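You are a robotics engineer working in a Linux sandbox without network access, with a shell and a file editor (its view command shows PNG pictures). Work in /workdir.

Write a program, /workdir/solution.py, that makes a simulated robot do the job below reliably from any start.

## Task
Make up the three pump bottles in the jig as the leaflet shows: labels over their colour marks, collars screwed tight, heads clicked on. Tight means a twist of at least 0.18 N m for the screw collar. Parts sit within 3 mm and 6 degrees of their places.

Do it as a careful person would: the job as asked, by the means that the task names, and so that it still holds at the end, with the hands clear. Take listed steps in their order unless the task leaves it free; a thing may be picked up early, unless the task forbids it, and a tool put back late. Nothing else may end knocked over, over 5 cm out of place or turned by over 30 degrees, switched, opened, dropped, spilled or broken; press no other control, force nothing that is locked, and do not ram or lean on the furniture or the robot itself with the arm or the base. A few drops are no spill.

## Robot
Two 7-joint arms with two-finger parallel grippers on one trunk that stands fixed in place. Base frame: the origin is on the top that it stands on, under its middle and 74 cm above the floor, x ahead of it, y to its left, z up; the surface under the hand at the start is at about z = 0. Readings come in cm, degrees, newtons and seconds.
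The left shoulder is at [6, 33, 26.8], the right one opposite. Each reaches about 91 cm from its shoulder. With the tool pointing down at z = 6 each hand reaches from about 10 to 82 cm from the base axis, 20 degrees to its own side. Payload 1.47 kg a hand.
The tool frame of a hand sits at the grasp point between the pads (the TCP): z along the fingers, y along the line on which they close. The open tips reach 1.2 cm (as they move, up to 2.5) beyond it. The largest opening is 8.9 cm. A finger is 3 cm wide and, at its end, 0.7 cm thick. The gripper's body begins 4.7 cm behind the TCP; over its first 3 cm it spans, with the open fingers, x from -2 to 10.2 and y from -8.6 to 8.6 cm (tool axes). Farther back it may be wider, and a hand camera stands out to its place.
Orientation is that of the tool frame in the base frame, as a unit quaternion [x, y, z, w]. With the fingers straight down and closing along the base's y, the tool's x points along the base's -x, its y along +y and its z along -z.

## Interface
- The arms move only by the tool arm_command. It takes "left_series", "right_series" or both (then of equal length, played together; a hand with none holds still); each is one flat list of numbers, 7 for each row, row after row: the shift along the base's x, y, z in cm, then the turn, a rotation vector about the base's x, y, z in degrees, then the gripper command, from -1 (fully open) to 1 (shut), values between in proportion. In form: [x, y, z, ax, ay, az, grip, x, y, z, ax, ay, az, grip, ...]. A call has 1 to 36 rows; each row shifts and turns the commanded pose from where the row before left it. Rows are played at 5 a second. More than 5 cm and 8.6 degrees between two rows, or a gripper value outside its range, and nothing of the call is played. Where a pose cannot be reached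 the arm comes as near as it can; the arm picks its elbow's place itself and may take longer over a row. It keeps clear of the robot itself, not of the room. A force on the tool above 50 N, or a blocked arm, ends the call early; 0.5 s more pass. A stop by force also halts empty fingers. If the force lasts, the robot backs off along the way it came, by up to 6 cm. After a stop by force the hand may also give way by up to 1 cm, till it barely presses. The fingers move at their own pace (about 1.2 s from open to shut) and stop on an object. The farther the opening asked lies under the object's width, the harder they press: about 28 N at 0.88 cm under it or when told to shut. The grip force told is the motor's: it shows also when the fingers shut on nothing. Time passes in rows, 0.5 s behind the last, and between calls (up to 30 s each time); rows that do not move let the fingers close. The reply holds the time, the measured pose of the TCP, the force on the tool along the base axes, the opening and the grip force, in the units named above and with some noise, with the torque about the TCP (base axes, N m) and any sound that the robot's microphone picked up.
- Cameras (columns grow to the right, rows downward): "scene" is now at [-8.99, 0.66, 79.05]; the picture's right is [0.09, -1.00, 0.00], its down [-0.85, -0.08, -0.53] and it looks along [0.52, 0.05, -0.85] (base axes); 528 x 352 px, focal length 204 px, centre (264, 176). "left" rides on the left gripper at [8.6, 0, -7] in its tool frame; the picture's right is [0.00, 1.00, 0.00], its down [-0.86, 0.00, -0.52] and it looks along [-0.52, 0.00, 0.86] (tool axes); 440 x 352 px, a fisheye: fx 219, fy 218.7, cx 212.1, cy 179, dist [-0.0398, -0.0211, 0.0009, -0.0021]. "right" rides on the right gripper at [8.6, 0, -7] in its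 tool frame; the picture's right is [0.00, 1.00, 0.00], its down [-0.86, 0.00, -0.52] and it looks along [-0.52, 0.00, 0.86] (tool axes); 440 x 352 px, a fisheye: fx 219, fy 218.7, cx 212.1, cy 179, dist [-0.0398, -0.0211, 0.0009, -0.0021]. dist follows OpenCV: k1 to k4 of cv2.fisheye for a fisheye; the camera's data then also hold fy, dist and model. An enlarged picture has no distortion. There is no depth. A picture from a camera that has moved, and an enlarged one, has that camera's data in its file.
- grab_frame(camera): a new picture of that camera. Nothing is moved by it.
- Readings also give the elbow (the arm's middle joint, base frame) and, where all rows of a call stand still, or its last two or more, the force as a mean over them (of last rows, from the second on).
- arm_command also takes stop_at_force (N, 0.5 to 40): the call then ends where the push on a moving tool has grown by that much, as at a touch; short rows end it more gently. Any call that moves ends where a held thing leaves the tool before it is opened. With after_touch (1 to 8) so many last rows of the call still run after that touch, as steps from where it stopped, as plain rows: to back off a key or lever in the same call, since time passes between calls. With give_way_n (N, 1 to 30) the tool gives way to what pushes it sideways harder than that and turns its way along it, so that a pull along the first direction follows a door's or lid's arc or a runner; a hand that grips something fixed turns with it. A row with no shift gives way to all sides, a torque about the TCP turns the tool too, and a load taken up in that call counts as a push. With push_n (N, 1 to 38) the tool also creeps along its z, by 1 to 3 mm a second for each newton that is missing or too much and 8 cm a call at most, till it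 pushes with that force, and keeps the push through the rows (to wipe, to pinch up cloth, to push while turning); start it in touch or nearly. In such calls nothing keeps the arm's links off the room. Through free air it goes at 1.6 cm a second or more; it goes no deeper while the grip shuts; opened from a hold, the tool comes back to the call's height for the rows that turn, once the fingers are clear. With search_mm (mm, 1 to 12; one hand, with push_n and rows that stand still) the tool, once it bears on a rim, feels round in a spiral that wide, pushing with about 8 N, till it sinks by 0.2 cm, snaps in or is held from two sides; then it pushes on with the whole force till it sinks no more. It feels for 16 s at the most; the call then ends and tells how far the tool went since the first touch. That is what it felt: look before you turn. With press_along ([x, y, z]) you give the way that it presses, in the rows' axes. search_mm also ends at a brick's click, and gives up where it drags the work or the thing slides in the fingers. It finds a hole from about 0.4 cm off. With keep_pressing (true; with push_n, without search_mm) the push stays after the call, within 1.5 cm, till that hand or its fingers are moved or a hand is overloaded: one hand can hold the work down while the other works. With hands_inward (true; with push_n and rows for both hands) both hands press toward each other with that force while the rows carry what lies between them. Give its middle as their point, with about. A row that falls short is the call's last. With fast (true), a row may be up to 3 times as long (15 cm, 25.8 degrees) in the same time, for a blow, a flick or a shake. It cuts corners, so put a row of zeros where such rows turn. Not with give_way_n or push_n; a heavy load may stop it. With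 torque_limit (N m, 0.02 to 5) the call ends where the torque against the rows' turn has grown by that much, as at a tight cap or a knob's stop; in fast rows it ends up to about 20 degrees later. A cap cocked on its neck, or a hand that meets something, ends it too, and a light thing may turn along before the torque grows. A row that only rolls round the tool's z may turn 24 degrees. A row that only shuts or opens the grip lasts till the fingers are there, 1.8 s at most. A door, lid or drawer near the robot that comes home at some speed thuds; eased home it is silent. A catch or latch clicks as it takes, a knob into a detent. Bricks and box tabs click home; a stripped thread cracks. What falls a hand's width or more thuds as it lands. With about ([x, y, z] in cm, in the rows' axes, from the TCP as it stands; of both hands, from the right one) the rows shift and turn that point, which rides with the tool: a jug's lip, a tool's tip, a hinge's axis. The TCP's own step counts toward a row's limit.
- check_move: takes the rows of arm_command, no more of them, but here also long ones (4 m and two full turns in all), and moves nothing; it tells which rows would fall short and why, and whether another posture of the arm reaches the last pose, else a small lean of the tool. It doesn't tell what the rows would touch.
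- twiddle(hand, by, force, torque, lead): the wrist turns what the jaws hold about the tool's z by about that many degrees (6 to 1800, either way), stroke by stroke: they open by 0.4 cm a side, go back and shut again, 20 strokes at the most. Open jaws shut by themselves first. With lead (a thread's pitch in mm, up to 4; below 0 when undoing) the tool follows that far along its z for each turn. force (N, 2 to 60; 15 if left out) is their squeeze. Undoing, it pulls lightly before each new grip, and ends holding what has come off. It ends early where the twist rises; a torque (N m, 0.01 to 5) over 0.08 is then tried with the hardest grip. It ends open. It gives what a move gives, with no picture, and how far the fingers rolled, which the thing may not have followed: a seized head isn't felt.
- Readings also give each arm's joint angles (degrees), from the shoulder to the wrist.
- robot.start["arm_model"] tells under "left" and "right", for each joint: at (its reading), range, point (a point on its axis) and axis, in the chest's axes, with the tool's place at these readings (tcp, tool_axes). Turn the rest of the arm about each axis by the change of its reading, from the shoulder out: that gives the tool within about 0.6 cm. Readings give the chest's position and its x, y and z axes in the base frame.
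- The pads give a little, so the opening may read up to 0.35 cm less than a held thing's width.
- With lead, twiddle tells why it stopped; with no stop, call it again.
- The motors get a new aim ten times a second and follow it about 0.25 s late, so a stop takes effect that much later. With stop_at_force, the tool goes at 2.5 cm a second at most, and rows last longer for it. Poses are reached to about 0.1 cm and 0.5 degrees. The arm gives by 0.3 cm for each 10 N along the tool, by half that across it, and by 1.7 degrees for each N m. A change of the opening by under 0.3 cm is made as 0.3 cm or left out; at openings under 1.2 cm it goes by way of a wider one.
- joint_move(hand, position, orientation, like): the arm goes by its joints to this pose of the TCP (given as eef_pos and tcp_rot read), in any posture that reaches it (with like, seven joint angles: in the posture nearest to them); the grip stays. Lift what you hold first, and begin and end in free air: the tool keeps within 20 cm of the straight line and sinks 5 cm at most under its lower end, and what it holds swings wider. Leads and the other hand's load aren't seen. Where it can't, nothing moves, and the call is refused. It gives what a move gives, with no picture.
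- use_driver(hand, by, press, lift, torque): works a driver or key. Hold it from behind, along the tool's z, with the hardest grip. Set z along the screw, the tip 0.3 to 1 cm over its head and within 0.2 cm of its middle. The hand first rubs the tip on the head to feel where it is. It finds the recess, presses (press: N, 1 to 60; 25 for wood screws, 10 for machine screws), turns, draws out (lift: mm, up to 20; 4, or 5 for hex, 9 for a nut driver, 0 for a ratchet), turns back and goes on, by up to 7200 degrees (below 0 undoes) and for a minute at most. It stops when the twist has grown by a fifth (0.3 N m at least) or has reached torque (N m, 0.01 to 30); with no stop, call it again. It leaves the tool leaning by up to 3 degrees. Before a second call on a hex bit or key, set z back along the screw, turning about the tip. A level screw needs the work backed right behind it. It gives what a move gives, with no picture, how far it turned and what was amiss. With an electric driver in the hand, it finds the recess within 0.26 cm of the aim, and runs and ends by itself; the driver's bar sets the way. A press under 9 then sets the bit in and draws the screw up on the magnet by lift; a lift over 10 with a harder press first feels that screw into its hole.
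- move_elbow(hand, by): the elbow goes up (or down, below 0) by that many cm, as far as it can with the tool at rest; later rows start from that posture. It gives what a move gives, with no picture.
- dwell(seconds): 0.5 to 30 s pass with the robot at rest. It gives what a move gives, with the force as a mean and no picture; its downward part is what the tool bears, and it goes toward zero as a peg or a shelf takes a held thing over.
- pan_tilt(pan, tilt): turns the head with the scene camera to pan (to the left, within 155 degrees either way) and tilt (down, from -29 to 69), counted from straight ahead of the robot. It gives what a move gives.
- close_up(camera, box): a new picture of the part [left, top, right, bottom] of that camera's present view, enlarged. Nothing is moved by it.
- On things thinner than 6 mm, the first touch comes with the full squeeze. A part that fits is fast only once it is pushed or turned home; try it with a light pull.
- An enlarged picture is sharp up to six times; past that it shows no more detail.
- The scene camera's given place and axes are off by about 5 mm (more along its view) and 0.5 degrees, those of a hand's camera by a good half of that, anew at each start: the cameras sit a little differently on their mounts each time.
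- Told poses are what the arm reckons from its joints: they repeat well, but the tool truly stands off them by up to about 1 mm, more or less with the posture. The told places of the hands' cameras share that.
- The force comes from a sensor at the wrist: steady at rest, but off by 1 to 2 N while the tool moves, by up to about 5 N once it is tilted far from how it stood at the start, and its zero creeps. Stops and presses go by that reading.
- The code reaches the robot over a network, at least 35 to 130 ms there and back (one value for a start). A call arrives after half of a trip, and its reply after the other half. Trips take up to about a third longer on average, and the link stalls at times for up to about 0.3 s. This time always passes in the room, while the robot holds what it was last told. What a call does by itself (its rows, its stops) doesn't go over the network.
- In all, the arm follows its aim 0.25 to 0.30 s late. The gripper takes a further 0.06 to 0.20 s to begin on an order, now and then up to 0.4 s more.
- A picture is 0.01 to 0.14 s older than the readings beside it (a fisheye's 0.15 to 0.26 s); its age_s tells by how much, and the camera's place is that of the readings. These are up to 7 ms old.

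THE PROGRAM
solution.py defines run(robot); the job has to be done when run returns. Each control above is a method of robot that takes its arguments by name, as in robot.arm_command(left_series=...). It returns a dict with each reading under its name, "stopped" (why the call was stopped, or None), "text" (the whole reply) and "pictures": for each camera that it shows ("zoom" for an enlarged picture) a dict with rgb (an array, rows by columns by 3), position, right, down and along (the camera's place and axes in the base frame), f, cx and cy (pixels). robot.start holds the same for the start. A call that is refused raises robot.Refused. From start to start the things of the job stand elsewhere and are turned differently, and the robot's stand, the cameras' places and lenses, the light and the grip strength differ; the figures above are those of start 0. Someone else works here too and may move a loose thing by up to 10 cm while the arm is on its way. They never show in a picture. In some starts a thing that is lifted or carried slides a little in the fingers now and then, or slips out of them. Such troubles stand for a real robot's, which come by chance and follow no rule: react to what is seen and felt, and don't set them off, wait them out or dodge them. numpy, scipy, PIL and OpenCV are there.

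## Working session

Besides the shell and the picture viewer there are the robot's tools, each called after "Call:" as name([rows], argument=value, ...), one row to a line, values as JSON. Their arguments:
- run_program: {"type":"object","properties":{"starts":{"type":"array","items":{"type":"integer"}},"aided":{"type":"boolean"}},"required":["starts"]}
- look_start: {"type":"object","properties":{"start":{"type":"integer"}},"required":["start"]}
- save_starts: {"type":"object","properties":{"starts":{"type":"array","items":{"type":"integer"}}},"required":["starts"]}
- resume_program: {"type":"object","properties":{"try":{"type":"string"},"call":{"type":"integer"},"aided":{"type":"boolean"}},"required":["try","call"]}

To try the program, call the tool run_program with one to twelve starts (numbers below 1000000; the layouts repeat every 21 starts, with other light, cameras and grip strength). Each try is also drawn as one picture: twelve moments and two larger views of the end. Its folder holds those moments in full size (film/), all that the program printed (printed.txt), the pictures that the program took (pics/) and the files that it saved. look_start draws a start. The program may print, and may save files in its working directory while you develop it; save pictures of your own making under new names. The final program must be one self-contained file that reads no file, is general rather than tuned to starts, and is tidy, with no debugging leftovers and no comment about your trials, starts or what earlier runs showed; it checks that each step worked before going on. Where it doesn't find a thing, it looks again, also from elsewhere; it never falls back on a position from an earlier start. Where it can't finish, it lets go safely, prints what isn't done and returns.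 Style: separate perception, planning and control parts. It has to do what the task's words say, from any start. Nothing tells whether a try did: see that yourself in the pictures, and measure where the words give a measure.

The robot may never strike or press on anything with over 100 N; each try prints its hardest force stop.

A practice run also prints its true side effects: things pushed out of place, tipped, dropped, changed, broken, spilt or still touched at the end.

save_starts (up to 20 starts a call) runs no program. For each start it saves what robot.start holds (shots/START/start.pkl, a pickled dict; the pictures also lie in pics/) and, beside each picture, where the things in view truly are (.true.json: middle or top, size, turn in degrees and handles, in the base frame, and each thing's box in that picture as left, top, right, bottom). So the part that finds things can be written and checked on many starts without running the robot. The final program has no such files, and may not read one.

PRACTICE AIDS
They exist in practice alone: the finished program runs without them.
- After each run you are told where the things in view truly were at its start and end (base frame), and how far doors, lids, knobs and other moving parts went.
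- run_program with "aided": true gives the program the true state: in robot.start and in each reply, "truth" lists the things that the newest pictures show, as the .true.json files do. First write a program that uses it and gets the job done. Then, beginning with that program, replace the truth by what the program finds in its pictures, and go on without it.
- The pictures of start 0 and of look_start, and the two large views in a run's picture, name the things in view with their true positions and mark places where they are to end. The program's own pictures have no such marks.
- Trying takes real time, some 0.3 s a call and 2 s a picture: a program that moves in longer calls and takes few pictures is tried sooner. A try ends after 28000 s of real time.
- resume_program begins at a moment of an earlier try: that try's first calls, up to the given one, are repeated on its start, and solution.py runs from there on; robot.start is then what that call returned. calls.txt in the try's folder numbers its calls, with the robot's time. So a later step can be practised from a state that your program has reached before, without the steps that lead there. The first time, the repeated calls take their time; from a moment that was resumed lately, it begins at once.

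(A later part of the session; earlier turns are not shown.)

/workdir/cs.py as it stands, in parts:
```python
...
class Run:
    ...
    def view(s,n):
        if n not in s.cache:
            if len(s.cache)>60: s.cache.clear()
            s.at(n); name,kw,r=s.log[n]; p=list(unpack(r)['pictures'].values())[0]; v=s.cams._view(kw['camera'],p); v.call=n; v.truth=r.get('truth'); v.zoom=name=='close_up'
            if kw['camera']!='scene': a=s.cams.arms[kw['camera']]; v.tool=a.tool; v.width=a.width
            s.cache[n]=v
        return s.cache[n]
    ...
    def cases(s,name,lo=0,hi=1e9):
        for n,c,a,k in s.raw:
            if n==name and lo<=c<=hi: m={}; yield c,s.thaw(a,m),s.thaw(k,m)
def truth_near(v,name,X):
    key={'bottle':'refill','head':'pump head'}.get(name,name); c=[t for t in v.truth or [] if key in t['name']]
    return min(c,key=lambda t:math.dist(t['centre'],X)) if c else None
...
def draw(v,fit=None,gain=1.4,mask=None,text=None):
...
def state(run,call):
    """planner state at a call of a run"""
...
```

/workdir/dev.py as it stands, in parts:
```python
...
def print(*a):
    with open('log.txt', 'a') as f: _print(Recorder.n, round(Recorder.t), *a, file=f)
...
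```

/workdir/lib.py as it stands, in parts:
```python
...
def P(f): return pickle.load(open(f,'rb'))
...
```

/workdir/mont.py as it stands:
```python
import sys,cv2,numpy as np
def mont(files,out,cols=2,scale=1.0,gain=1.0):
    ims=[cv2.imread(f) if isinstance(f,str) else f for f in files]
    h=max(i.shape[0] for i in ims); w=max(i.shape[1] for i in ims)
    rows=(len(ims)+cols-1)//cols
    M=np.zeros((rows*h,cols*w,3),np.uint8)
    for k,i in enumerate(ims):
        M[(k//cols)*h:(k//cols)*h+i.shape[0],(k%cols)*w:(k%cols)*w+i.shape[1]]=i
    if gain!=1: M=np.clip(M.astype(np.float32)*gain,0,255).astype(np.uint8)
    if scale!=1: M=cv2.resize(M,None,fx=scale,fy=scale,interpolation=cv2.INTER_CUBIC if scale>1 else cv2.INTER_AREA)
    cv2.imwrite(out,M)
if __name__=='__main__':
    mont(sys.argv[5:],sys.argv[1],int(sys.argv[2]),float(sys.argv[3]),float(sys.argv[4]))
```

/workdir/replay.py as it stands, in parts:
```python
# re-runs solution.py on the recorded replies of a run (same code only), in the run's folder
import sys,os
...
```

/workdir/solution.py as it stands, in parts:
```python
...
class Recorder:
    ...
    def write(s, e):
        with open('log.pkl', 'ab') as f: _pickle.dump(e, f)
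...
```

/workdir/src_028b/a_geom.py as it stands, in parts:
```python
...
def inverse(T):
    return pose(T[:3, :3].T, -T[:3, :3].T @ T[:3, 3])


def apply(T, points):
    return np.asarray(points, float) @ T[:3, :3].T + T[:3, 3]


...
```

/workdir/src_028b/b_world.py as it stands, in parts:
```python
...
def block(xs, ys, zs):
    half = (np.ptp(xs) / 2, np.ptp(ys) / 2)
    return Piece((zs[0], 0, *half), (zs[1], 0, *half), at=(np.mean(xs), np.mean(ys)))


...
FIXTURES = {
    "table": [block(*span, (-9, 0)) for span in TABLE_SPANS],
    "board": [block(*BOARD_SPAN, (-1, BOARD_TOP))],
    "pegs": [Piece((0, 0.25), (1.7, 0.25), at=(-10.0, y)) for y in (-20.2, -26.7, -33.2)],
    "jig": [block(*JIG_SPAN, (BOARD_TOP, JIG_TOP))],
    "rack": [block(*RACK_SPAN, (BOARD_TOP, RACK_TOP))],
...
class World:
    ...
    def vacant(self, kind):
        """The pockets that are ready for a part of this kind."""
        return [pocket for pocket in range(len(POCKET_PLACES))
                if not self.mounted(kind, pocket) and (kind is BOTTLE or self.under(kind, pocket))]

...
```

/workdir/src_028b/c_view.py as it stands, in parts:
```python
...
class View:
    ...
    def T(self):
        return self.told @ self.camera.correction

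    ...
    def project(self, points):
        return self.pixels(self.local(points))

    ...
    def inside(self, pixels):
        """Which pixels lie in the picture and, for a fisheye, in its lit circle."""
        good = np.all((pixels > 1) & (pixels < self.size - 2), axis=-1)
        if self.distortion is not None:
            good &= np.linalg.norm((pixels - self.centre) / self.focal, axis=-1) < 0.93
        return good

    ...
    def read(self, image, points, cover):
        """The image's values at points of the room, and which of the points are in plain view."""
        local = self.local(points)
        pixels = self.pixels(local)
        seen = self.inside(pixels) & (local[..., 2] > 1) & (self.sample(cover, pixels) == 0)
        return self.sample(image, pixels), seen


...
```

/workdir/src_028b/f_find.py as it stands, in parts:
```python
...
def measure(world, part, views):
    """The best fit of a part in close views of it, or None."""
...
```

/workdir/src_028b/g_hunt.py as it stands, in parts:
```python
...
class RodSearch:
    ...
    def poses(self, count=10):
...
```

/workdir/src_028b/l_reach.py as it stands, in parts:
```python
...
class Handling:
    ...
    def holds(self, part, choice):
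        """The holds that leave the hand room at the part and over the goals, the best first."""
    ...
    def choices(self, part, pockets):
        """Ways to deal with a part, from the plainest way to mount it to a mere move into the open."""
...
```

View /workdir/v/a.png

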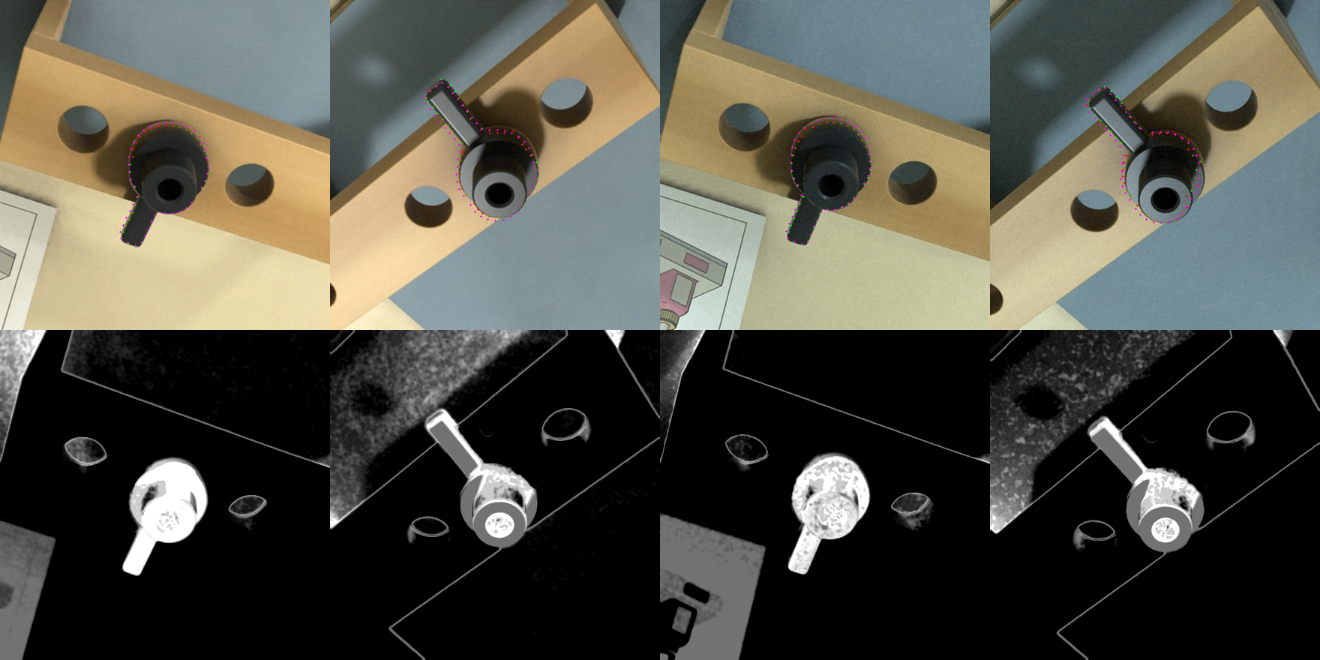

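```bash
cd /workdir && cat > t72.py <<'E'
from cs import *
ims=[]
for run,name,c0,c1 in (('029_start102','measure',426,426),('029_start99','measure',2470,2481),('029_start101','measure',660,670)):
    R=Run(run)
    for c,(W,part,views),k in list(R.cases(name,c0,c1))[-1:]:
        f=measure(W,part,views); print(run,c,part.name,f.score,apply(inverse(W.bench),apply(f.T,part.kind.middle)),f.T[:3,2],truth_near(views[-1],part.kind.name,part.middle))
        ims+=[cv2.resize(draw(v,f,text=run[4:]),(330,330)) for v in views]
mont(ims,'v/a.png',4)
E
python3 t72.py
```

```text
029_start102 426 insert 0.39197073189844 [ 5.01 21.35  1.77] [0.22 0.97 0.1 ] {'name': 'pump insert', 'centre': [44.0, 25.9, 1.8], 'size': [2.3, 2.3, 12.4], 'yaw': -16.0, 'tilt': 84, 'foot_top_z': [-0.5, 4.0]}Traceback (most recent call last):
  File "/workdir/t72.py", line 6, in <module>
    f=measure(W,part,views); print(run,c,part.name,f.score,apply(inverse(W.bench),apply(f.T,part.kind.middle)),f.T[:3,2],truth_near(views[-1],part.kind.name,part.middle))
                                                   ^^^^^^^
AttributeError: 'NoneType' object has no attribute 'score'
```

View /workdir/v/a.png

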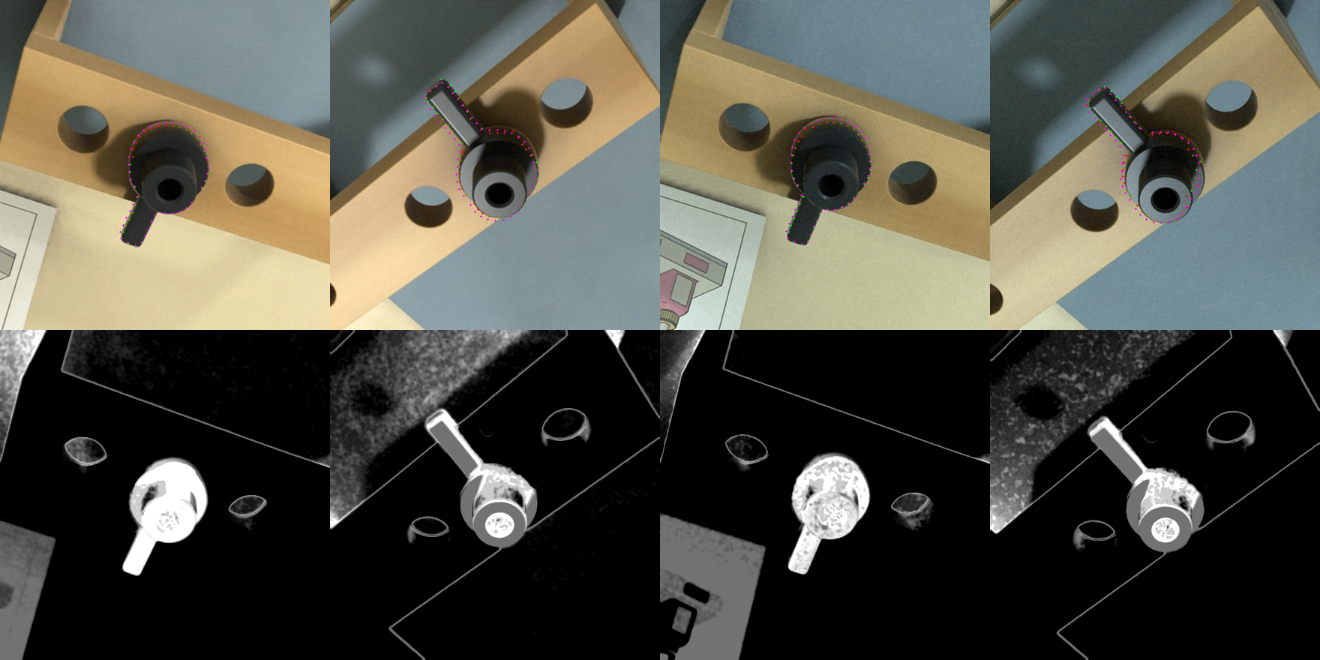

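```bash
cd /workdir && rm v/a.png && cat > t72.py <<'E'
from cs import *
ims=[]
for run,name,c0,c1 in (('029_start102','measure',426,426),('029_start99','measure',2470,2481),('029_start101','measure',660,670)):
    R=Run(run)
    for c,(W,part,views),k in list(R.cases(name,c0,c1))[-1:]:
        f=measure(W,part,views); print(run,c,part.name,f and f.score,apply(inverse(W.bench),part.middle),part.T[:3,2],truth_near(views[-1],part.kind.name,part.middle))
        ims+=[cv2.resize(draw(v,f,text=run[4:]),(330,330)) for v in views]
mont(ims,'v/a.png',4)
E
python3 t72.py
```

```text
029_start102 426 insert 0.39197073189844 [ 4.99 21.33  1.75] [0.22 0.97 0.1 ] {'name': 'pump insert', 'centre': [44.0, 25.9, 1.8], 'size': [2.3, 2.3, 12.4], 'yaw': -16.0, 'tilt': 84, 'foot_top_z': [-0.5, 4.0]}
029_start99 2481 head None [ 8.56 20.87  2.11] [-0.21  0.93  0.3 ] {'name': 'pump head', 'centre': [43.4, 20.8, 1.8], 'size': [2.6, 4.7, 2.5], 'yaw': 145.0, 'tilt': 70, 'foot_top_z': [-0.5, 4.0]}
029_start101 670 insert 0.6319663945379912 [ 6.8  -1.7   2.48] [-0.26  0.96 -0.14] {'name': 'pump insert', 'centre': [45.7, -7.2, 2.3], 'size': [2.3, 2.3, 12.4], 'yaw': 25.0, 'tilt': 97, 'foot_top_z': [0.0, 4.6]}
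```

View /workdir/v/a.png

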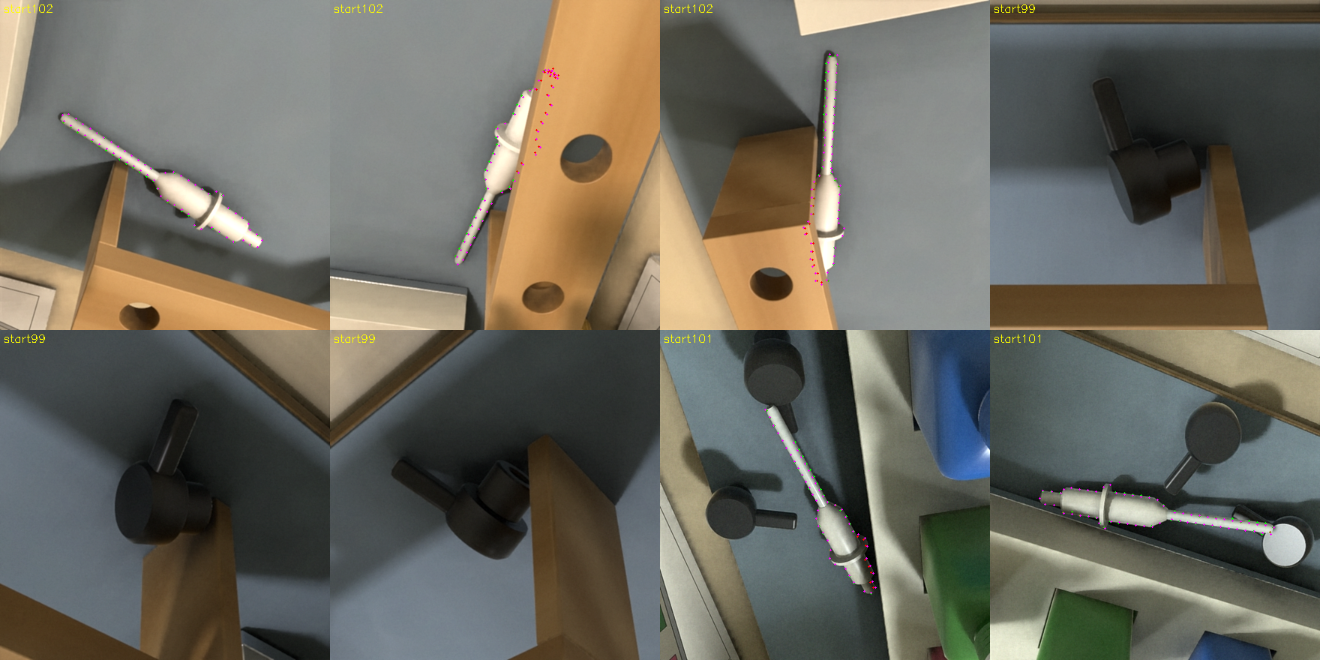

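```bash
cd /workdir && cat > t73.py <<'E'
from cs import *
import lib
TH,LEG=float(sys.argv[1]),float(sys.argv[2])
pieces=[block((5,9),(18,36),(10.3-TH,10.3)),block((5,9),(18,18+LEG),(.9,10.3)),block((5,9),(36-LEG,36),(.9,10.3))]
R=Run('029_start102'); ims=[]
c,(W,part,views),k=list(R.cases('measure',426,426))[0]
vs=[views[0]]
R2=Run('029_start99'); c,(W2,part,views2),k=list(R2.cases('measure',2470,2481))[-1]
def edges(im,v,W):
    for p in pieces:
        C=np.array([p.centre+p.half*np.array(s) for s in itertools.product((-1,1),repeat=3)]); 
        for i,j in itertools.combinations(range(8),2):
            if bin(i^j).count('1')==1:
                q=v.project(apply(W.bench,np.linspace(C[i],C[j],12))); cv2.polylines(im,[np.rint(q*8).astype(np.int32)],False,(255,255,0),1,cv2.LINE_AA,3)
    return im
ims=[edges(draw(v,gain=1.3),v,w) for v,w in((views[0],W),(views2[0],W2))]
# a view that shows the whole rack from the side
best=[]
for n,e in enumerate(R.log[:420]):
    if e[0]=='close_up':
        v=R.view(n); P=v.project(apply(W.bench,np.array([(5,18,1),(5,36,1),(5,18,10.3),(5,36,10.3)])))
        if v.inside(P).all(): best.append((abs(P[0]-P[2]).sum(),n))
print(sorted(best)[-3:])
for _,n in sorted(best)[-1:]:
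    v=R.view(n); ims.append(edges(draw(v,gain=1.3),v,W))
mont(ims,'v/a.png',3)
E
python3 t73.py 0.8 0.6
```

```text
[(np.float64(53.72501089559228), 199), (np.float64(60.29483014869922), 343), (np.float64(66.73236365273297), 347)]
```

View /workdir/v/a.png

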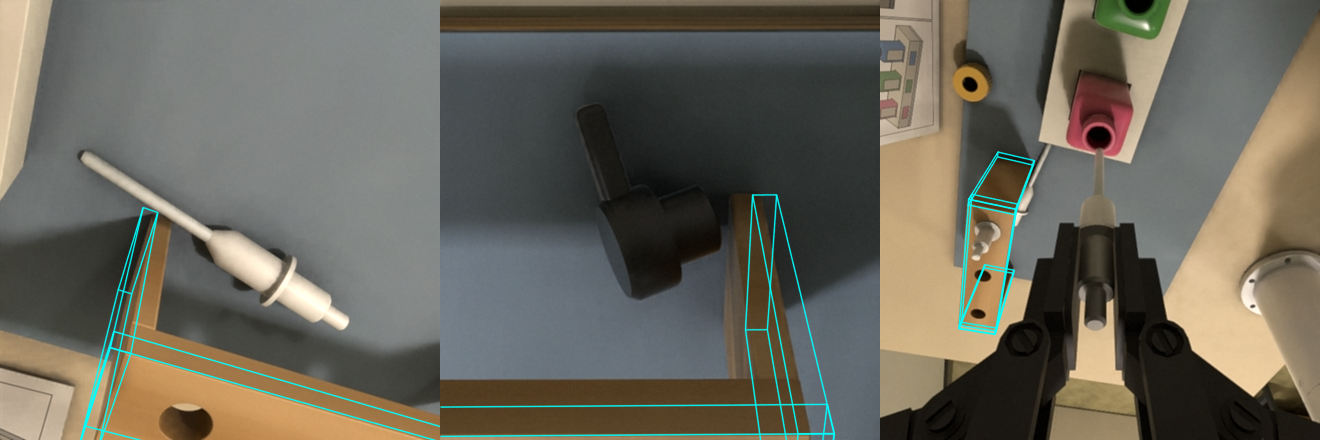

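```bash
cd /workdir && cat > t74.py <<'E'
import glob,re,collections
n=0; out=[]
for f in sorted(glob.glob('runs/0[12]*/log.txt')):
    if int(f[5:8])<17: continue
    L=open(f).read().split('\n'); n+=1
    for i,l in enumerate(L):
        if 'Setback' in l and ('left the tool' in l or 'left the fingers' in l):
            plan=next((x for x in L[i::-1] if ' plan ' in x),''); kind=re.search('(bottle|insert|collar|head)',plan); kind=kind and kind[1]
            g=next((x for x in L[i::-1] if ' grip ' in x),'0'); dc=int(l.split()[0])-int(g.split()[0])
            nxt=next((x for x in L[i:] if ' plan ' in x and kind in x or 'Giving' in x),'')
            out.append((f[5:-8],kind,dc,re.search(r'\[.*?\]',plan)[0],' '.join(nxt.split()[2:])[:60]))
print(n,'runs',collections.Counter(o[1] for o in out),collections.Counter(min(o[2],5) for o in out))
for o in out:
    if o[1] in('insert','head'): print(*o)
E
python3 t74.py
```

```text
96 runs Counter({'bottle': 19, 'head': 16, 'collar': 6, 'insert': 3}) Counter({1: 21, 4: 12, 5: 9, 3: 2})
023_start18 head 1 [ 29.97 -19.73   0.85] plan head [ 30.46 -17.29 1.2 ] 26 left cost 2.0 w 2.6 pitch 
023_start2 head 5 [ 25.08 -49.9    0.96] plan head [ 41.74 -39.15 2.26] 90 right cost 4.6 w 2.5 pitch
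023_start2 head 1 [27.02  5.25  2.3 ] plan head [25.56 4.39 1.78] 70 right cost 5.8 w 1.7 pitch 65
024_start41 head 6 [ 39.27 -26.85   3.38] plan head [48.77 14.91 3.4 ] 180 left cost 5.5 w 1.7 pitch 1
024_start46 insert 4 [46.1  15.55 10.29] Giving up: no insert can be grasped.
024_start48 head 1 [20.68  0.03  0.01] plan head [23.21 1.18 2.21] 90 right cost 7.4 w 1.7 pitch 65
024_start57 head 6 [ 24.16 -39.7   -0.01] plan head [ 36.45 -23.77 1.75] 71 left cost 8.0 w 1.7 pitch 
025_start72 insert 4 [45.94 15.52 10.27] plan insert [ 45.45 -10.49 2.08] 84 right cost 11.3 w 0.7 pi
025_start78 head 4 [18.6  -6.64  0.94] plan head [11.59 -3.1 1.32] 90 left cost 7.4 w 1.7 pitch 65 
027_start88 head 1 [ 24.48 -35.42   0.9 ] plan head [ 24.2 -29.23 3.42] 180 left cost 8.7 w 1.7 pitch 
027_start91 head 4 [ 25.9  -40.61   0.88] plan head [ 29.46 -41.61 2.15] 90 right cost 8.8 w 1.7 pitch
028_start63 insert 3 [31.99 52.94  1.13] plan insert [31.38 52.5 1.13] 84 left cost 5.0 w 1.4 pitch 2
028_start70 head 4 [ 25.89 -40.46   0.85] Giving up: the head is no longer where it was.
029_start103 head 6 [ 32.5  -39.31   0.84] plan head [ 48.79 -17.85 2.17] 90 right cost 5.7 w 1.7 pitch
029_start103 head 12 [31.9  12.73  2.19] plan head [ 41.49 -30.32 3.39] 180 right cost 5.7 w 1.7 pitc
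029_start103 head 4 [ 41.49 -30.32   3.39] plan head [ 44.8 -25.06 3.39] 180 right cost 5.5 w 1.7 pitch
029_start80 head 1 [ 44.19 -24.28   0.79] plan head [ 37.24 -22.86 1.64] 71 right cost 12.2 w 2.5 pitc
029_start81 head 1 [ 50.13 -11.07   0.93] plan head [ 49.23 -11.29 2.21] 90 right cost 7.3 w 1.7 pitch
029_start96 head 4 [ 48.07 -41.28   0.92] plan head [ 43.02 -23.49 3.41] 180 right cost 5.6 w 1.7 pitc
```

```bash
cd /workdir && grep -E "no insert can|locate insert" runs/024_start46/log.txt | tail -3 | cut -c1-150; cat > t75.py <<'E'
from cs import *
import lib
def load(run,call,kind):
    R,W,pl,H=state(run,call)
    c,(W2,part,views),k=list(R.cases('measure',call-15,call))[-1]; f=measure(W2,part,views)
    if f: part.T=f.T
    W.parts=[p for p in W.parts if math.dist(p.middle,part.middle)>2]+[part]
    return R,W,pl,H,part
if __name__=='__main__':
  for bridge in (0,1):
    if bridge: lib.FIXTURES['rack']=[block((5,9),(18,36),(8.7,10.3)),block((5,9),(18,19.2),(.9,10.3)),block((5,9),(34.8,36),(.9,10.3))]
    for run,call in (('024_start46',int(sys.argv[1])),('029_start102',426),('029_start99',2481)):
        R,W,pl,H,part=load(run,call,0)
        print(run,part.name,apply(inverse(W.bench),part.middle),part.T[:3,2],end=' ')
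        print([len(H.holds(part,ch)) if ch.goals else 0 for ch in H.choices(part,W.vacant(part.kind))],end=' ')
        r=H.plan(part,W.vacant(part.kind)); print(r and (r[0].arm.name,round(r[0].cost,1),r[1].width,r[0].poses[2][:3,2]))
E
python3 t75.py $(grep "no insert can" runs/024_start46/log.txt | head -1 | cut -d' ' -f1)
```

```text
480 636 locate insert (0.63, array([0.55, 0.7 ]), array([53.43, -4.2 ,  0.88]), 84)
480 636 Setback: no insert can be grasped.
481 638 Giving up: no insert can be grasped.
024_start46 insert [14.45  1.34  0.87] [-0.04 -0.99  0.1 ] [0, 0, 0, 0, 2, 39] ('right', np.float64(13.5), 0.7, array([-0.  , -0.1 , -0.99]))
029_start102 insert [ 5.01 21.35  1.77] [0.22 0.97 0.1 ] [0, 0, 0, 0, 0, 0] None
029_start99 head [ 8.56 20.87  2.11] [-0.21  0.93  0.3 ] [0, 0, 0, 0, 0, 0, 0] None
024_start46 insert [14.45  1.34  0.87] [-0.04 -0.99  0.1 ] [0, 0, 0, 0, 2, 39] ('right', np.float64(13.1), 0.7, array([-0.  , -0.1 , -0.99]))
029_start102 insert [ 5.01 21.36  1.77] [0.22 0.97 0.1 ] [0, 0, 0, 0, 0, 0] None
029_start99 head [ 8.56 20.87  2.11] [-0.21  0.93  0.3 ] [0, 0, 0, 0, 0, 0, 0] None
```

```bash
cd /workdir && cat > build.py <<'E'
import glob,sys
src=''.join(open(f).read() for f in sorted(glob.glob('/workdir/src/*.py')))
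if len(sys.argv)==1: src=''.join(l for l in src.splitlines(True) if not l.rstrip().endswith('# DEV'))
for f in sys.argv[1:]: src+=open(f).read()
open('/workdir/solution.py','w').write(src); compile(src,'solution.py','exec'); print(len(src.splitlines()),'lines')
E
cat > lint.py <<'E'
import ast,re,collections,builtins,symtable
src=open('solution.py').read(); tree=ast.parse(src)
words=collections.Counter(re.findall(r'[A-Za-z_]\w*',re.sub(r'""".*?"""','',src,flags=re.S)))
defs=set()
for n in ast.walk(tree):
    if isinstance(n,(ast.FunctionDef,ast.ClassDef)): defs.add(n.name)
    if isinstance(n,ast.Name) and isinstance(n.ctx,ast.Store): defs.add(n.id)
    if isinstance(n,ast.Attribute) and isinstance(n.ctx,ast.Store): defs.add(n.attr)
    if isinstance(n,ast.alias): defs.add((n.asname or n.name).split('.')[0])
print('used once',[d for d in sorted(defs) if words[d]==1])
loads={n.attr for n in ast.walk(tree) if isinstance(n,ast.Attribute) and isinstance(n.ctx,ast.Load)}
print('attrs never read',{n.attr for n in ast.walk(tree) if isinstance(n,ast.Attribute) and isinstance(n.ctx,ast.Store)}-loads)
for f in ast.walk(tree):
    if isinstance(f,ast.FunctionDef):
        st={n.id for n in ast.walk(f) if isinstance(n,ast.Name) and isinstance(n.ctx,ast.Store)}|{a.arg for a in f.args.args}
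        ld={n.id for n in ast.walk(f) if isinstance(n,ast.Name) and isinstance(n.ctx,ast.Load)}
        if st-ld-{'_','self'}: print('unused in',f.name,st-ld-{'_','self'})
g={}; exec(src,g)
def walk(t):
    for s in t.get_symbols():
        if s.is_global() and s.is_referenced() and s.get_name() not in g and not hasattr(builtins,s.get_name()): print('undefined',s.get_name(),t.get_name())
    for c in t.get_children(): walk(c)
walk(symtable.symtable(src,'s','exec'))
print('long',[(i+1,len(l)) for i,l in enumerate(src.splitlines()) if len(l)>120])
print([l.strip() for l in src.splitlines() if re.search(r'print\(|open\(|truth|DEV',l)])
E
python3 build.py && python3 lint.py; grep -n "^#" solution.py | grep -v -- "-----"
```

```text
2757 lines
used once []
attrs never read {'support'}
unused in ways_to_hold {'kind'}
unused in solve {'error'}
unused in confirm {'degrees'}
undefined span top
undefined y top
undefined z top
undefined radius top
undefined heights top
undefined half top
long [(253, 122), (258, 121), (732, 121), (783, 127), (809, 125), (819, 122), (827, 127), (916, 130), (917, 127), (993, 124), (1115, 126), (1149, 123), (1175, 121), (1208, 122), (1239, 124), (1254, 123), (1255, 128), (1410, 122), (1497, 124), (1697, 143), (1708, 153), (1785, 128), (1841, 125), (1865, 121), (1873, 124), (1931, 125), (2200, 124), (2281, 124), (2302, 122)]
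['print(f"Trying another viewpoint: {setback}.")', 'print(f"Setback: {setback}.")', 'print(f"The {part.name} does not sit right.")', 'print(f"Nothing is done: {reason}.")', 'print(f"Giving up: {reason}.")', 'print(f"Not done: the mounting of {\', \'.join(job.undone())}." if job.undone() else "All three bottles are made up.")']
100:# What the things of the job are like. Lengths are in cm.
154:# The work place in the bench frame, whose origin lies on the table under the middle of the jig.
386:# What the robot is like.
393:# Capsules round the left arm with all joints at zero, from its foot: link, two ends, radius.
430:# Perception: pictures, and the poses of the things in them.
1262:# Planning: where the arms can go without touching anything.
1651:# A way to deal with a part: the goals to take it to, the steepest pitch of the hold, a cost for
1652:# what is left to do afterwards, and the least gap between the fingers and what lies round the part.
1935:# Control: the arms and their grippers.
2138:# Looking: moves the cameras and keeps the world up to date.
2376:# Skills: the single steps of the job.
2583:# The job: the leaflet's steps in their order.
```

```bash
cd /workdir && grep -nE '^.{121,}$' src/*.py | grep -v "# DEV" | cut -d: -f1,3- | sed 's/^src\///'
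```

```text
b_world.py:              flanks=[(z, radius) for radius, heights in ((0.2, (-8.3, -7.2, -6.1, -5, -3.9)), (0.75, (-2.2, -1.4, -0.6)),
b_world.py:              rests=[(tipped(0), 0), (tipped(180), 0), (tipped(90), 360)], leans=[(tipped(25), 360), (tipped(155), 360)],
e_fit.py:        found = [self._search(*trace, image, sign, cover, max(reach * self.scale, 2.5)) for trace, image, sign in groups]
e_fit.py:        step = np.clip(np.atleast_3d(polarity * steps(view.sample(image, lines))).max(axis=2), 0, 1) * open_[:, window:-window]
e_fit.py:    def __init__(self, model, guess, views, evidence, spread, reaches, covers=None, frame=np.eye(3), pivot=None, cameras=()):
e_fit.py:            self.edges = [Edges(view, model, self._pose(x), evidence, cover, reach) for view, cover in zip(views, covers)]
e_fit.py:        self.scores = {e.view: (np.mean(e.strength / (1 + (e.misses(self.T) / self._noise(e, 0.06)) ** 2)) - luck) / (1 - luck)
f_find.py:        values, seen = view.read(EVIDENCE[part.name](view) * (1 if kind is BOTTLE else oddness(view)), points, view.cover(things))
f_find.py:        seen[raised_] = view.read(values, points[raised_], view.cover([t for t in things if t.name not in ("jig", "rack")]))[1]
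f_find.py:        return max((refit(world, part, views, SUNK, (1.0, 0.6, *FINE), spin=spin) for spin in spins), key=lambda f: f.score)
f_find.py:        value, weight = face_colour(world, views, EVIDENCE[f"{colour} bottle"], front, np.array([4.5, -y, 3.55]), (1.5, 0.45))
g_hunt.py:        return view.cover([Thing(kind.name, part.shape.outlined, part.T) for part in world.parts if part.kind is kind]) > 0
g_hunt.py:        self.room = Space(world.fixtures() + world.parts).clearance(np.pad(cells, [(0, 0)] * 3 + [(0, 1)])[..., None, :])
g_hunt.py:        return np.hstack([rods[:, :3] + slides * rods[:, 3:], unit(rods[:, 3:]) * random.choice((1, 1, 1, 1, -1), count)])
g_hunt.py:                merit = edges + (np.mean(across[:3], axis=0) + np.max(across[:3], axis=0) - np.mean(across[3:], axis=0)) / 2
g_hunt.py:        fit = max((refit(world, part, views, ANYHOW, (1.6, 0.8, 0.5, *FINE) if kind is BOTTLE else (0.6, *FINE), spin=spin)
g_hunt.py:                   for spin in np.linspace(0, kind.symmetry, 4 if kind.symmetry else 1, endpoint=False)), key=lambda f: f.score)
l_plan.py:    return np.array([poses[0]] + [between(A, B, (k + 1) / steps) for A, B in zip(poses, poses[1:]) for k in range(steps)])
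l_plan.py:        gaps, to_other = (g.reshape(len(traces), -1).min(axis=1) for g in self.link_gaps(arm, traces.reshape(-1, 7), space))
l_reach.py:    pitches = (0, 180, *(sign * pitch for pitch in (7, 14, 25, 35, 45, 55, 65, 77, 90, 103, 125, 135, 145, 155, 166, 173) for sign in (1, -1)))
l_reach.py:                cost = grip.cost + 3 * (1 - min(firmness, 1)) + 4 * max(0.6 - firmness, 0) + 0.2 * abs(side) + 0.1 * (high - centre) * (len(centres) > 1)
l_reach.py:            return [Thing("ground", [block((-30, 30), (-30, 30), (height - 9, height))], pose(None, goal.T[:3, 3] * (1, 1, 0)))]
l_reach.py:        return [raised(release, load, 4 if goal.pocket is None else part.kind.hover), release, clear, raised(clear, hand, 2)]
l_reach.py:        """The best station to grasp a part such that it can be put at one of a choice's goals, and the hold; or None."""
l_reach.py:                       for (hold, _), station in zip(batch, planner.stations(arm, [c for _, c in batch], space)) if station]
l_reach.py:        return self.planner.best_station(self.planner.arms, [courses[k] for k in free], np.maximum(0, 2 - gaps[free]), space)
p_eyes.py:    SWEEPS = (((3, 32, 0), (-8, 34, -90), (0, 30, 180), (-8, 0, 0), (3, 0, 180), (3, -32, 0), (-8, -34, 90), (0, -30, 180)),
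p_eyes.py:        """Adds the best of some scored parts to the world, after a closer look if in doubt; tells whether there was one."""
p_eyes.py:            cost = apart([bearing(view.eye - part.middle) for view in views] or shunned) if side is None else toward(side)
```

```bash
cd /workdir && ls src && wc -l src/*.py && python3 lint.py; grep -nE '^.{121,}$' src/*.py | grep -v "# DEV"
```

```text
a_geom.py
b_world.py
c_view.py
d_colour.py
e_fit.py
f_find.py
g_hunt.py
k_kin.py
l_plan.py
l_reach.py
m_control.py
p_eyes.py
q_skills.py
r_job.py
    96 src/a_geom.py
   330 src/b_world.py
   151 src/c_view.py
   141 src/d_colour.py
   170 src/e_fit.py
   233 src/f_find.py
   139 src/g_hunt.py
   102 src/k_kin.py
   285 src/l_plan.py
   286 src/l_reach.py
   204 src/m_control.py
   245 src/p_eyes.py
   215 src/q_skills.py
   179 src/r_job.py
  2776 total
used once []
attrs never read {'support'}
unused in ways_to_hold {'kind'}
unused in solve {'error'}
unused in confirm {'degrees'}
undefined span top
undefined y top
undefined z top
undefined radius top
undefined heights top
undefined half top
long [(253, 122), (258, 121), (732, 121), (783, 127), (809, 125), (819, 122), (827, 127), (916, 130), (917, 127), (993, 124), (1115, 126), (1149, 123), (1175, 121), (1208, 122), (1239, 124), (1254, 123), (1255, 128), (1410, 122), (1497, 124), (1697, 143), (1708, 153), (1785, 128), (1841, 125), (1865, 121), (1873, 124), (1931, 125), (2200, 124), (2281, 124), (2302, 122)]
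['print(f"Trying another viewpoint: {setback}.")', 'print(f"Setback: {setback}.")', 'print(f"The {part.name} does not sit right.")', 'print(f"Nothing is done: {reason}.")', 'print(f"Giving up: {reason}.")', 'print(f"Not done: the mounting of {\', \'.join(job.undone())}." if job.undone() else "All three bottles are made up.")']
src/b_world.py:157:              flanks=[(z, radius) for radius, heights in ((0.2, (-8.3, -7.2, -6.1, -5, -3.9)), (0.75, (-2.2, -1.4, -0.6)),
src/b_world.py:162:              rests=[(tipped(0), 0), (tipped(180), 0), (tipped(90), 360)], leans=[(tipped(25), 360), (tipped(155), 360)],
src/e_fit.py:14:        found = [self._search(*trace, image, sign, cover, max(reach * self.scale, 2.5)) for trace, image, sign in groups]
src/e_fit.py:65:        step = np.clip(np.atleast_3d(polarity * steps(view.sample(image, lines))).max(axis=2), 0, 1) * open_[:, window:-window]
src/e_fit.py:91:    def __init__(self, model, guess, views, evidence, spread, reaches, covers=None, frame=np.eye(3), pivot=None, cameras=()):
src/e_fit.py:101:            self.edges = [Edges(view, model, self._pose(x), evidence, cover, reach) for view, cover in zip(views, covers)]
src/e_fit.py:109:        self.scores = {e.view: (np.mean(e.strength / (1 + (e.misses(self.T) / self._noise(e, 0.06)) ** 2)) - luck) / (1 - luck)
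src/f_find.py:28:        values, seen = view.read(EVIDENCE[part.name](view) * (1 if kind is BOTTLE else oddness(view)), points, view.cover(things))
src/f_find.py:29:        seen[raised_] = view.read(values, points[raised_], view.cover([t for t in things if t.name not in ("jig", "rack")]))[1]
src/f_find.py:105:        return max((refit(world, part, views, SUNK, (1.0, 0.6, *FINE), spin=spin) for spin in spins), key=lambda f: f.score)
src/f_find.py:229:        value, weight = face_colour(world, views, EVIDENCE[f"{colour} bottle"], front, np.array([4.5, -y, 3.55]), (1.5, 0.45))
src/g_hunt.py:30:        return view.cover([Thing(kind.name, part.shape.outlined, part.T) for part in world.parts if part.kind is kind]) > 0
src/g_hunt.py:56:        self.room = Space(world.fixtures() + world.parts).clearance(np.pad(cells, [(0, 0)] * 3 + [(0, 1)])[..., None, :])
src/g_hunt.py:89:        return np.hstack([rods[:, :3] + slides * rods[:, 3:], unit(rods[:, 3:]) * random.choice((1, 1, 1, 1, -1), count)])
src/g_hunt.py:120:                merit = edges + (np.mean(across[:3], axis=0) + np.max(across[:3], axis=0) - np.mean(across[3:], axis=0)) / 2
src/g_hunt.py:135:        fit = max((refit(world, part, views, ANYHOW, (1.6, 0.8, 0.5, *FINE) if kind is BOTTLE else (0.6, *FINE), spin=spin)
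src/g_hunt.py:136:                   for spin in np.linspace(0, kind.symmetry, 4 if kind.symmetry else 1, endpoint=False)), key=lambda f: f.score)
src/l_plan.py:50:    return np.array([poses[0]] + [between(A, B, (k + 1) / steps) for A, B in zip(poses, poses[1:]) for k in range(steps)])
src/l_plan.py:137:        gaps, to_other = (g.reshape(len(traces), -1).min(axis=1) for g in self.link_gaps(arm, traces.reshape(-1, 7), space))
src/l_reach.py:52:    pitches = (0, 180, *(sign * pitch for pitch in (7, 14, 25, 35, 45, 55, 65, 77, 90, 103, 125, 135, 145, 155, 166, 173) for sign in (1, -1)))
src/l_reach.py:63:                cost = grip.cost + 3 * (1 - min(firmness, 1)) + 4 * max(0.6 - firmness, 0) + 0.2 * abs(side) + 0.1 * (high - centre) * (len(centres) > 1)
src/l_reach.py:140:            return [Thing("ground", [block((-30, 30), (-30, 30), (height - 9, height))], pose(None, goal.T[:3, 3] * (1, 1, 0)))]
src/l_reach.py:196:        return [raised(release, load, 4 if goal.pocket is None else part.kind.hover), release, clear, raised(clear, hand, 2)]
src/l_reach.py:220:        """The best station to grasp a part such that it can be put at one of a choice's goals, and the hold; or None."""
src/l_reach.py:228:                       for (hold, _), station in zip(batch, planner.stations(arm, [c for _, c in batch], space)) if station]
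src/l_reach.py:286:        return self.planner.best_station(self.planner.arms, [courses[k] for k in free], np.maximum(0, 2 - gaps[free]), space)
src/p_eyes.py:66:    SWEEPS = (((3, 32, 0), (-8, 34, -90), (0, 30, 180), (-8, 0, 0), (3, 0, 180), (3, -32, 0), (-8, -34, 90), (0, -30, 180)),
src/p_eyes.py:147:        """Adds the best of some scored parts to the world, after a closer look if in doubt; tells whether there was one."""
src/p_eyes.py:169:            cost = apart([bearing(view.eye - part.middle) for view in views] or shunned) if side is None else toward(side)
```

```bash
cd /workdir && cat build.py ed.py && cat src/a_geom.py
```

```text
import glob,sys
src=''.join(open(f).read() for f in sorted(glob.glob('/workdir/src/*.py')))
if len(sys.argv)==1: src=''.join(l for l in src.splitlines(True) if not l.rstrip().endswith('# DEV'))
for f in sys.argv[1:]: src+=open(f).read()
open('/workdir/solution.py','w').write(src); compile(src,'solution.py','exec'); print(len(src.splitlines()),'lines')
def sub(f,a,b,n=1):
    f=f if '/' in f or f.endswith('.py') else __import__('glob').glob('/workdir/src/%s*.py'%f)[0]
    s=open(f).read(); assert a in s,(f,a); open(f,'w').write(s.replace(a,b) if n==0 else s.replace(a,b,n))
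def span(f,a,b,new):
    """replace from marker a up to (not including) marker b (None = end)"""
    f=f if '/' in f or f.endswith('.py') else __import__('glob').glob('/workdir/src/%s*.py'%f)[0]
    s=open(f).read(); i=s.index(a); j=len(s) if b is None else s.index(b,i+1); open(f,'w').write(s[:i]+new+s[j:])
import collections
import contextlib
import functools
import itertools
import math

import cv2
import numpy as np
from scipy.sparse.csgraph import dijkstra
from scipy.spatial.distance import cdist
from scipy.spatial.transform import Rotation

UP = np.array([0.0, 0.0, 1.0])


def unit(v):
    v = np.asarray(v, float)
    return v / np.maximum(np.linalg.norm(v, axis=-1, keepdims=True), 1e-12)


def turn(axis, degrees):
    return Rotation.from_rotvec(unit(axis) * math.radians(degrees)).as_matrix()


def rot_log(R):
    return Rotation.from_matrix(R).as_rotvec()


def rot_exp(v):
    return Rotation.from_rotvec(v).as_matrix()


def pose(R=None, p=(0, 0, 0)):
    T = np.eye(4)
    if R is not None:
        T[:3, :3] = R
    T[:3, 3] = p
    return T


def inverse(T):
    return pose(T[:3, :3].T, -T[:3, :3].T @ T[:3, 3])


def apply(T, points):
    return np.asarray(points, float) @ T[:3, :3].T + T[:3, 3]


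def carried(poses, spheres):
    """Spheres (x, y, z, radius) of one frame, with that frame at each of the poses."""
    centres = spheres[:, :3] @ np.swapaxes(poses[..., :3, :3], -1, -2) + poses[..., None, :3, 3]
    return np.concatenate([centres, np.broadcast_to(spheres[:, 3:], (*centres.shape[:-1], 1))], axis=-1)


def shifted(T, by):
    return pose(T[:3, :3], T[:3, 3] + by)


def between(A, B, s):
    """The pose a fraction s along the straight way from A to B."""
    spin = rot_log(B[:3, :3] @ A[:3, :3].T)
    return pose(rot_exp(spin * s) @ A[:3, :3], A[:3, 3] + (B[:3, 3] - A[:3, 3]) * s)


def gap(A, B):
    """Distance (cm) and angle (degrees) between two poses."""
    return (float(np.linalg.norm(A[:3, 3] - B[:3, 3])),
            math.degrees(np.linalg.norm(rot_log(A[:3, :3] @ B[:3, :3].T))))


def angle(a, b):
    return math.degrees(math.acos(float(np.clip(unit(a) @ unit(b), -1, 1))))


def align(a, b):
    """The least rotation that takes the direction a to b."""
    return turn(np.cross(a, b), angle(a, b))


def axes(z, x):
    """A rotation with the given z axis and its x axis as near to x as can be."""
    z = unit(z)
    y = unit(np.cross(z, x))
    return np.column_stack([np.cross(y, z), y, z])


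def level(degrees):
    return np.array([math.cos(math.radians(degrees)), math.sin(math.radians(degrees)), 0.0])


def bearing(v):
    return math.degrees(math.atan2(v[1], v[0]))


def wrap(degrees, period=360.0):
    return (degrees + period / 2) % period - period / 2
```

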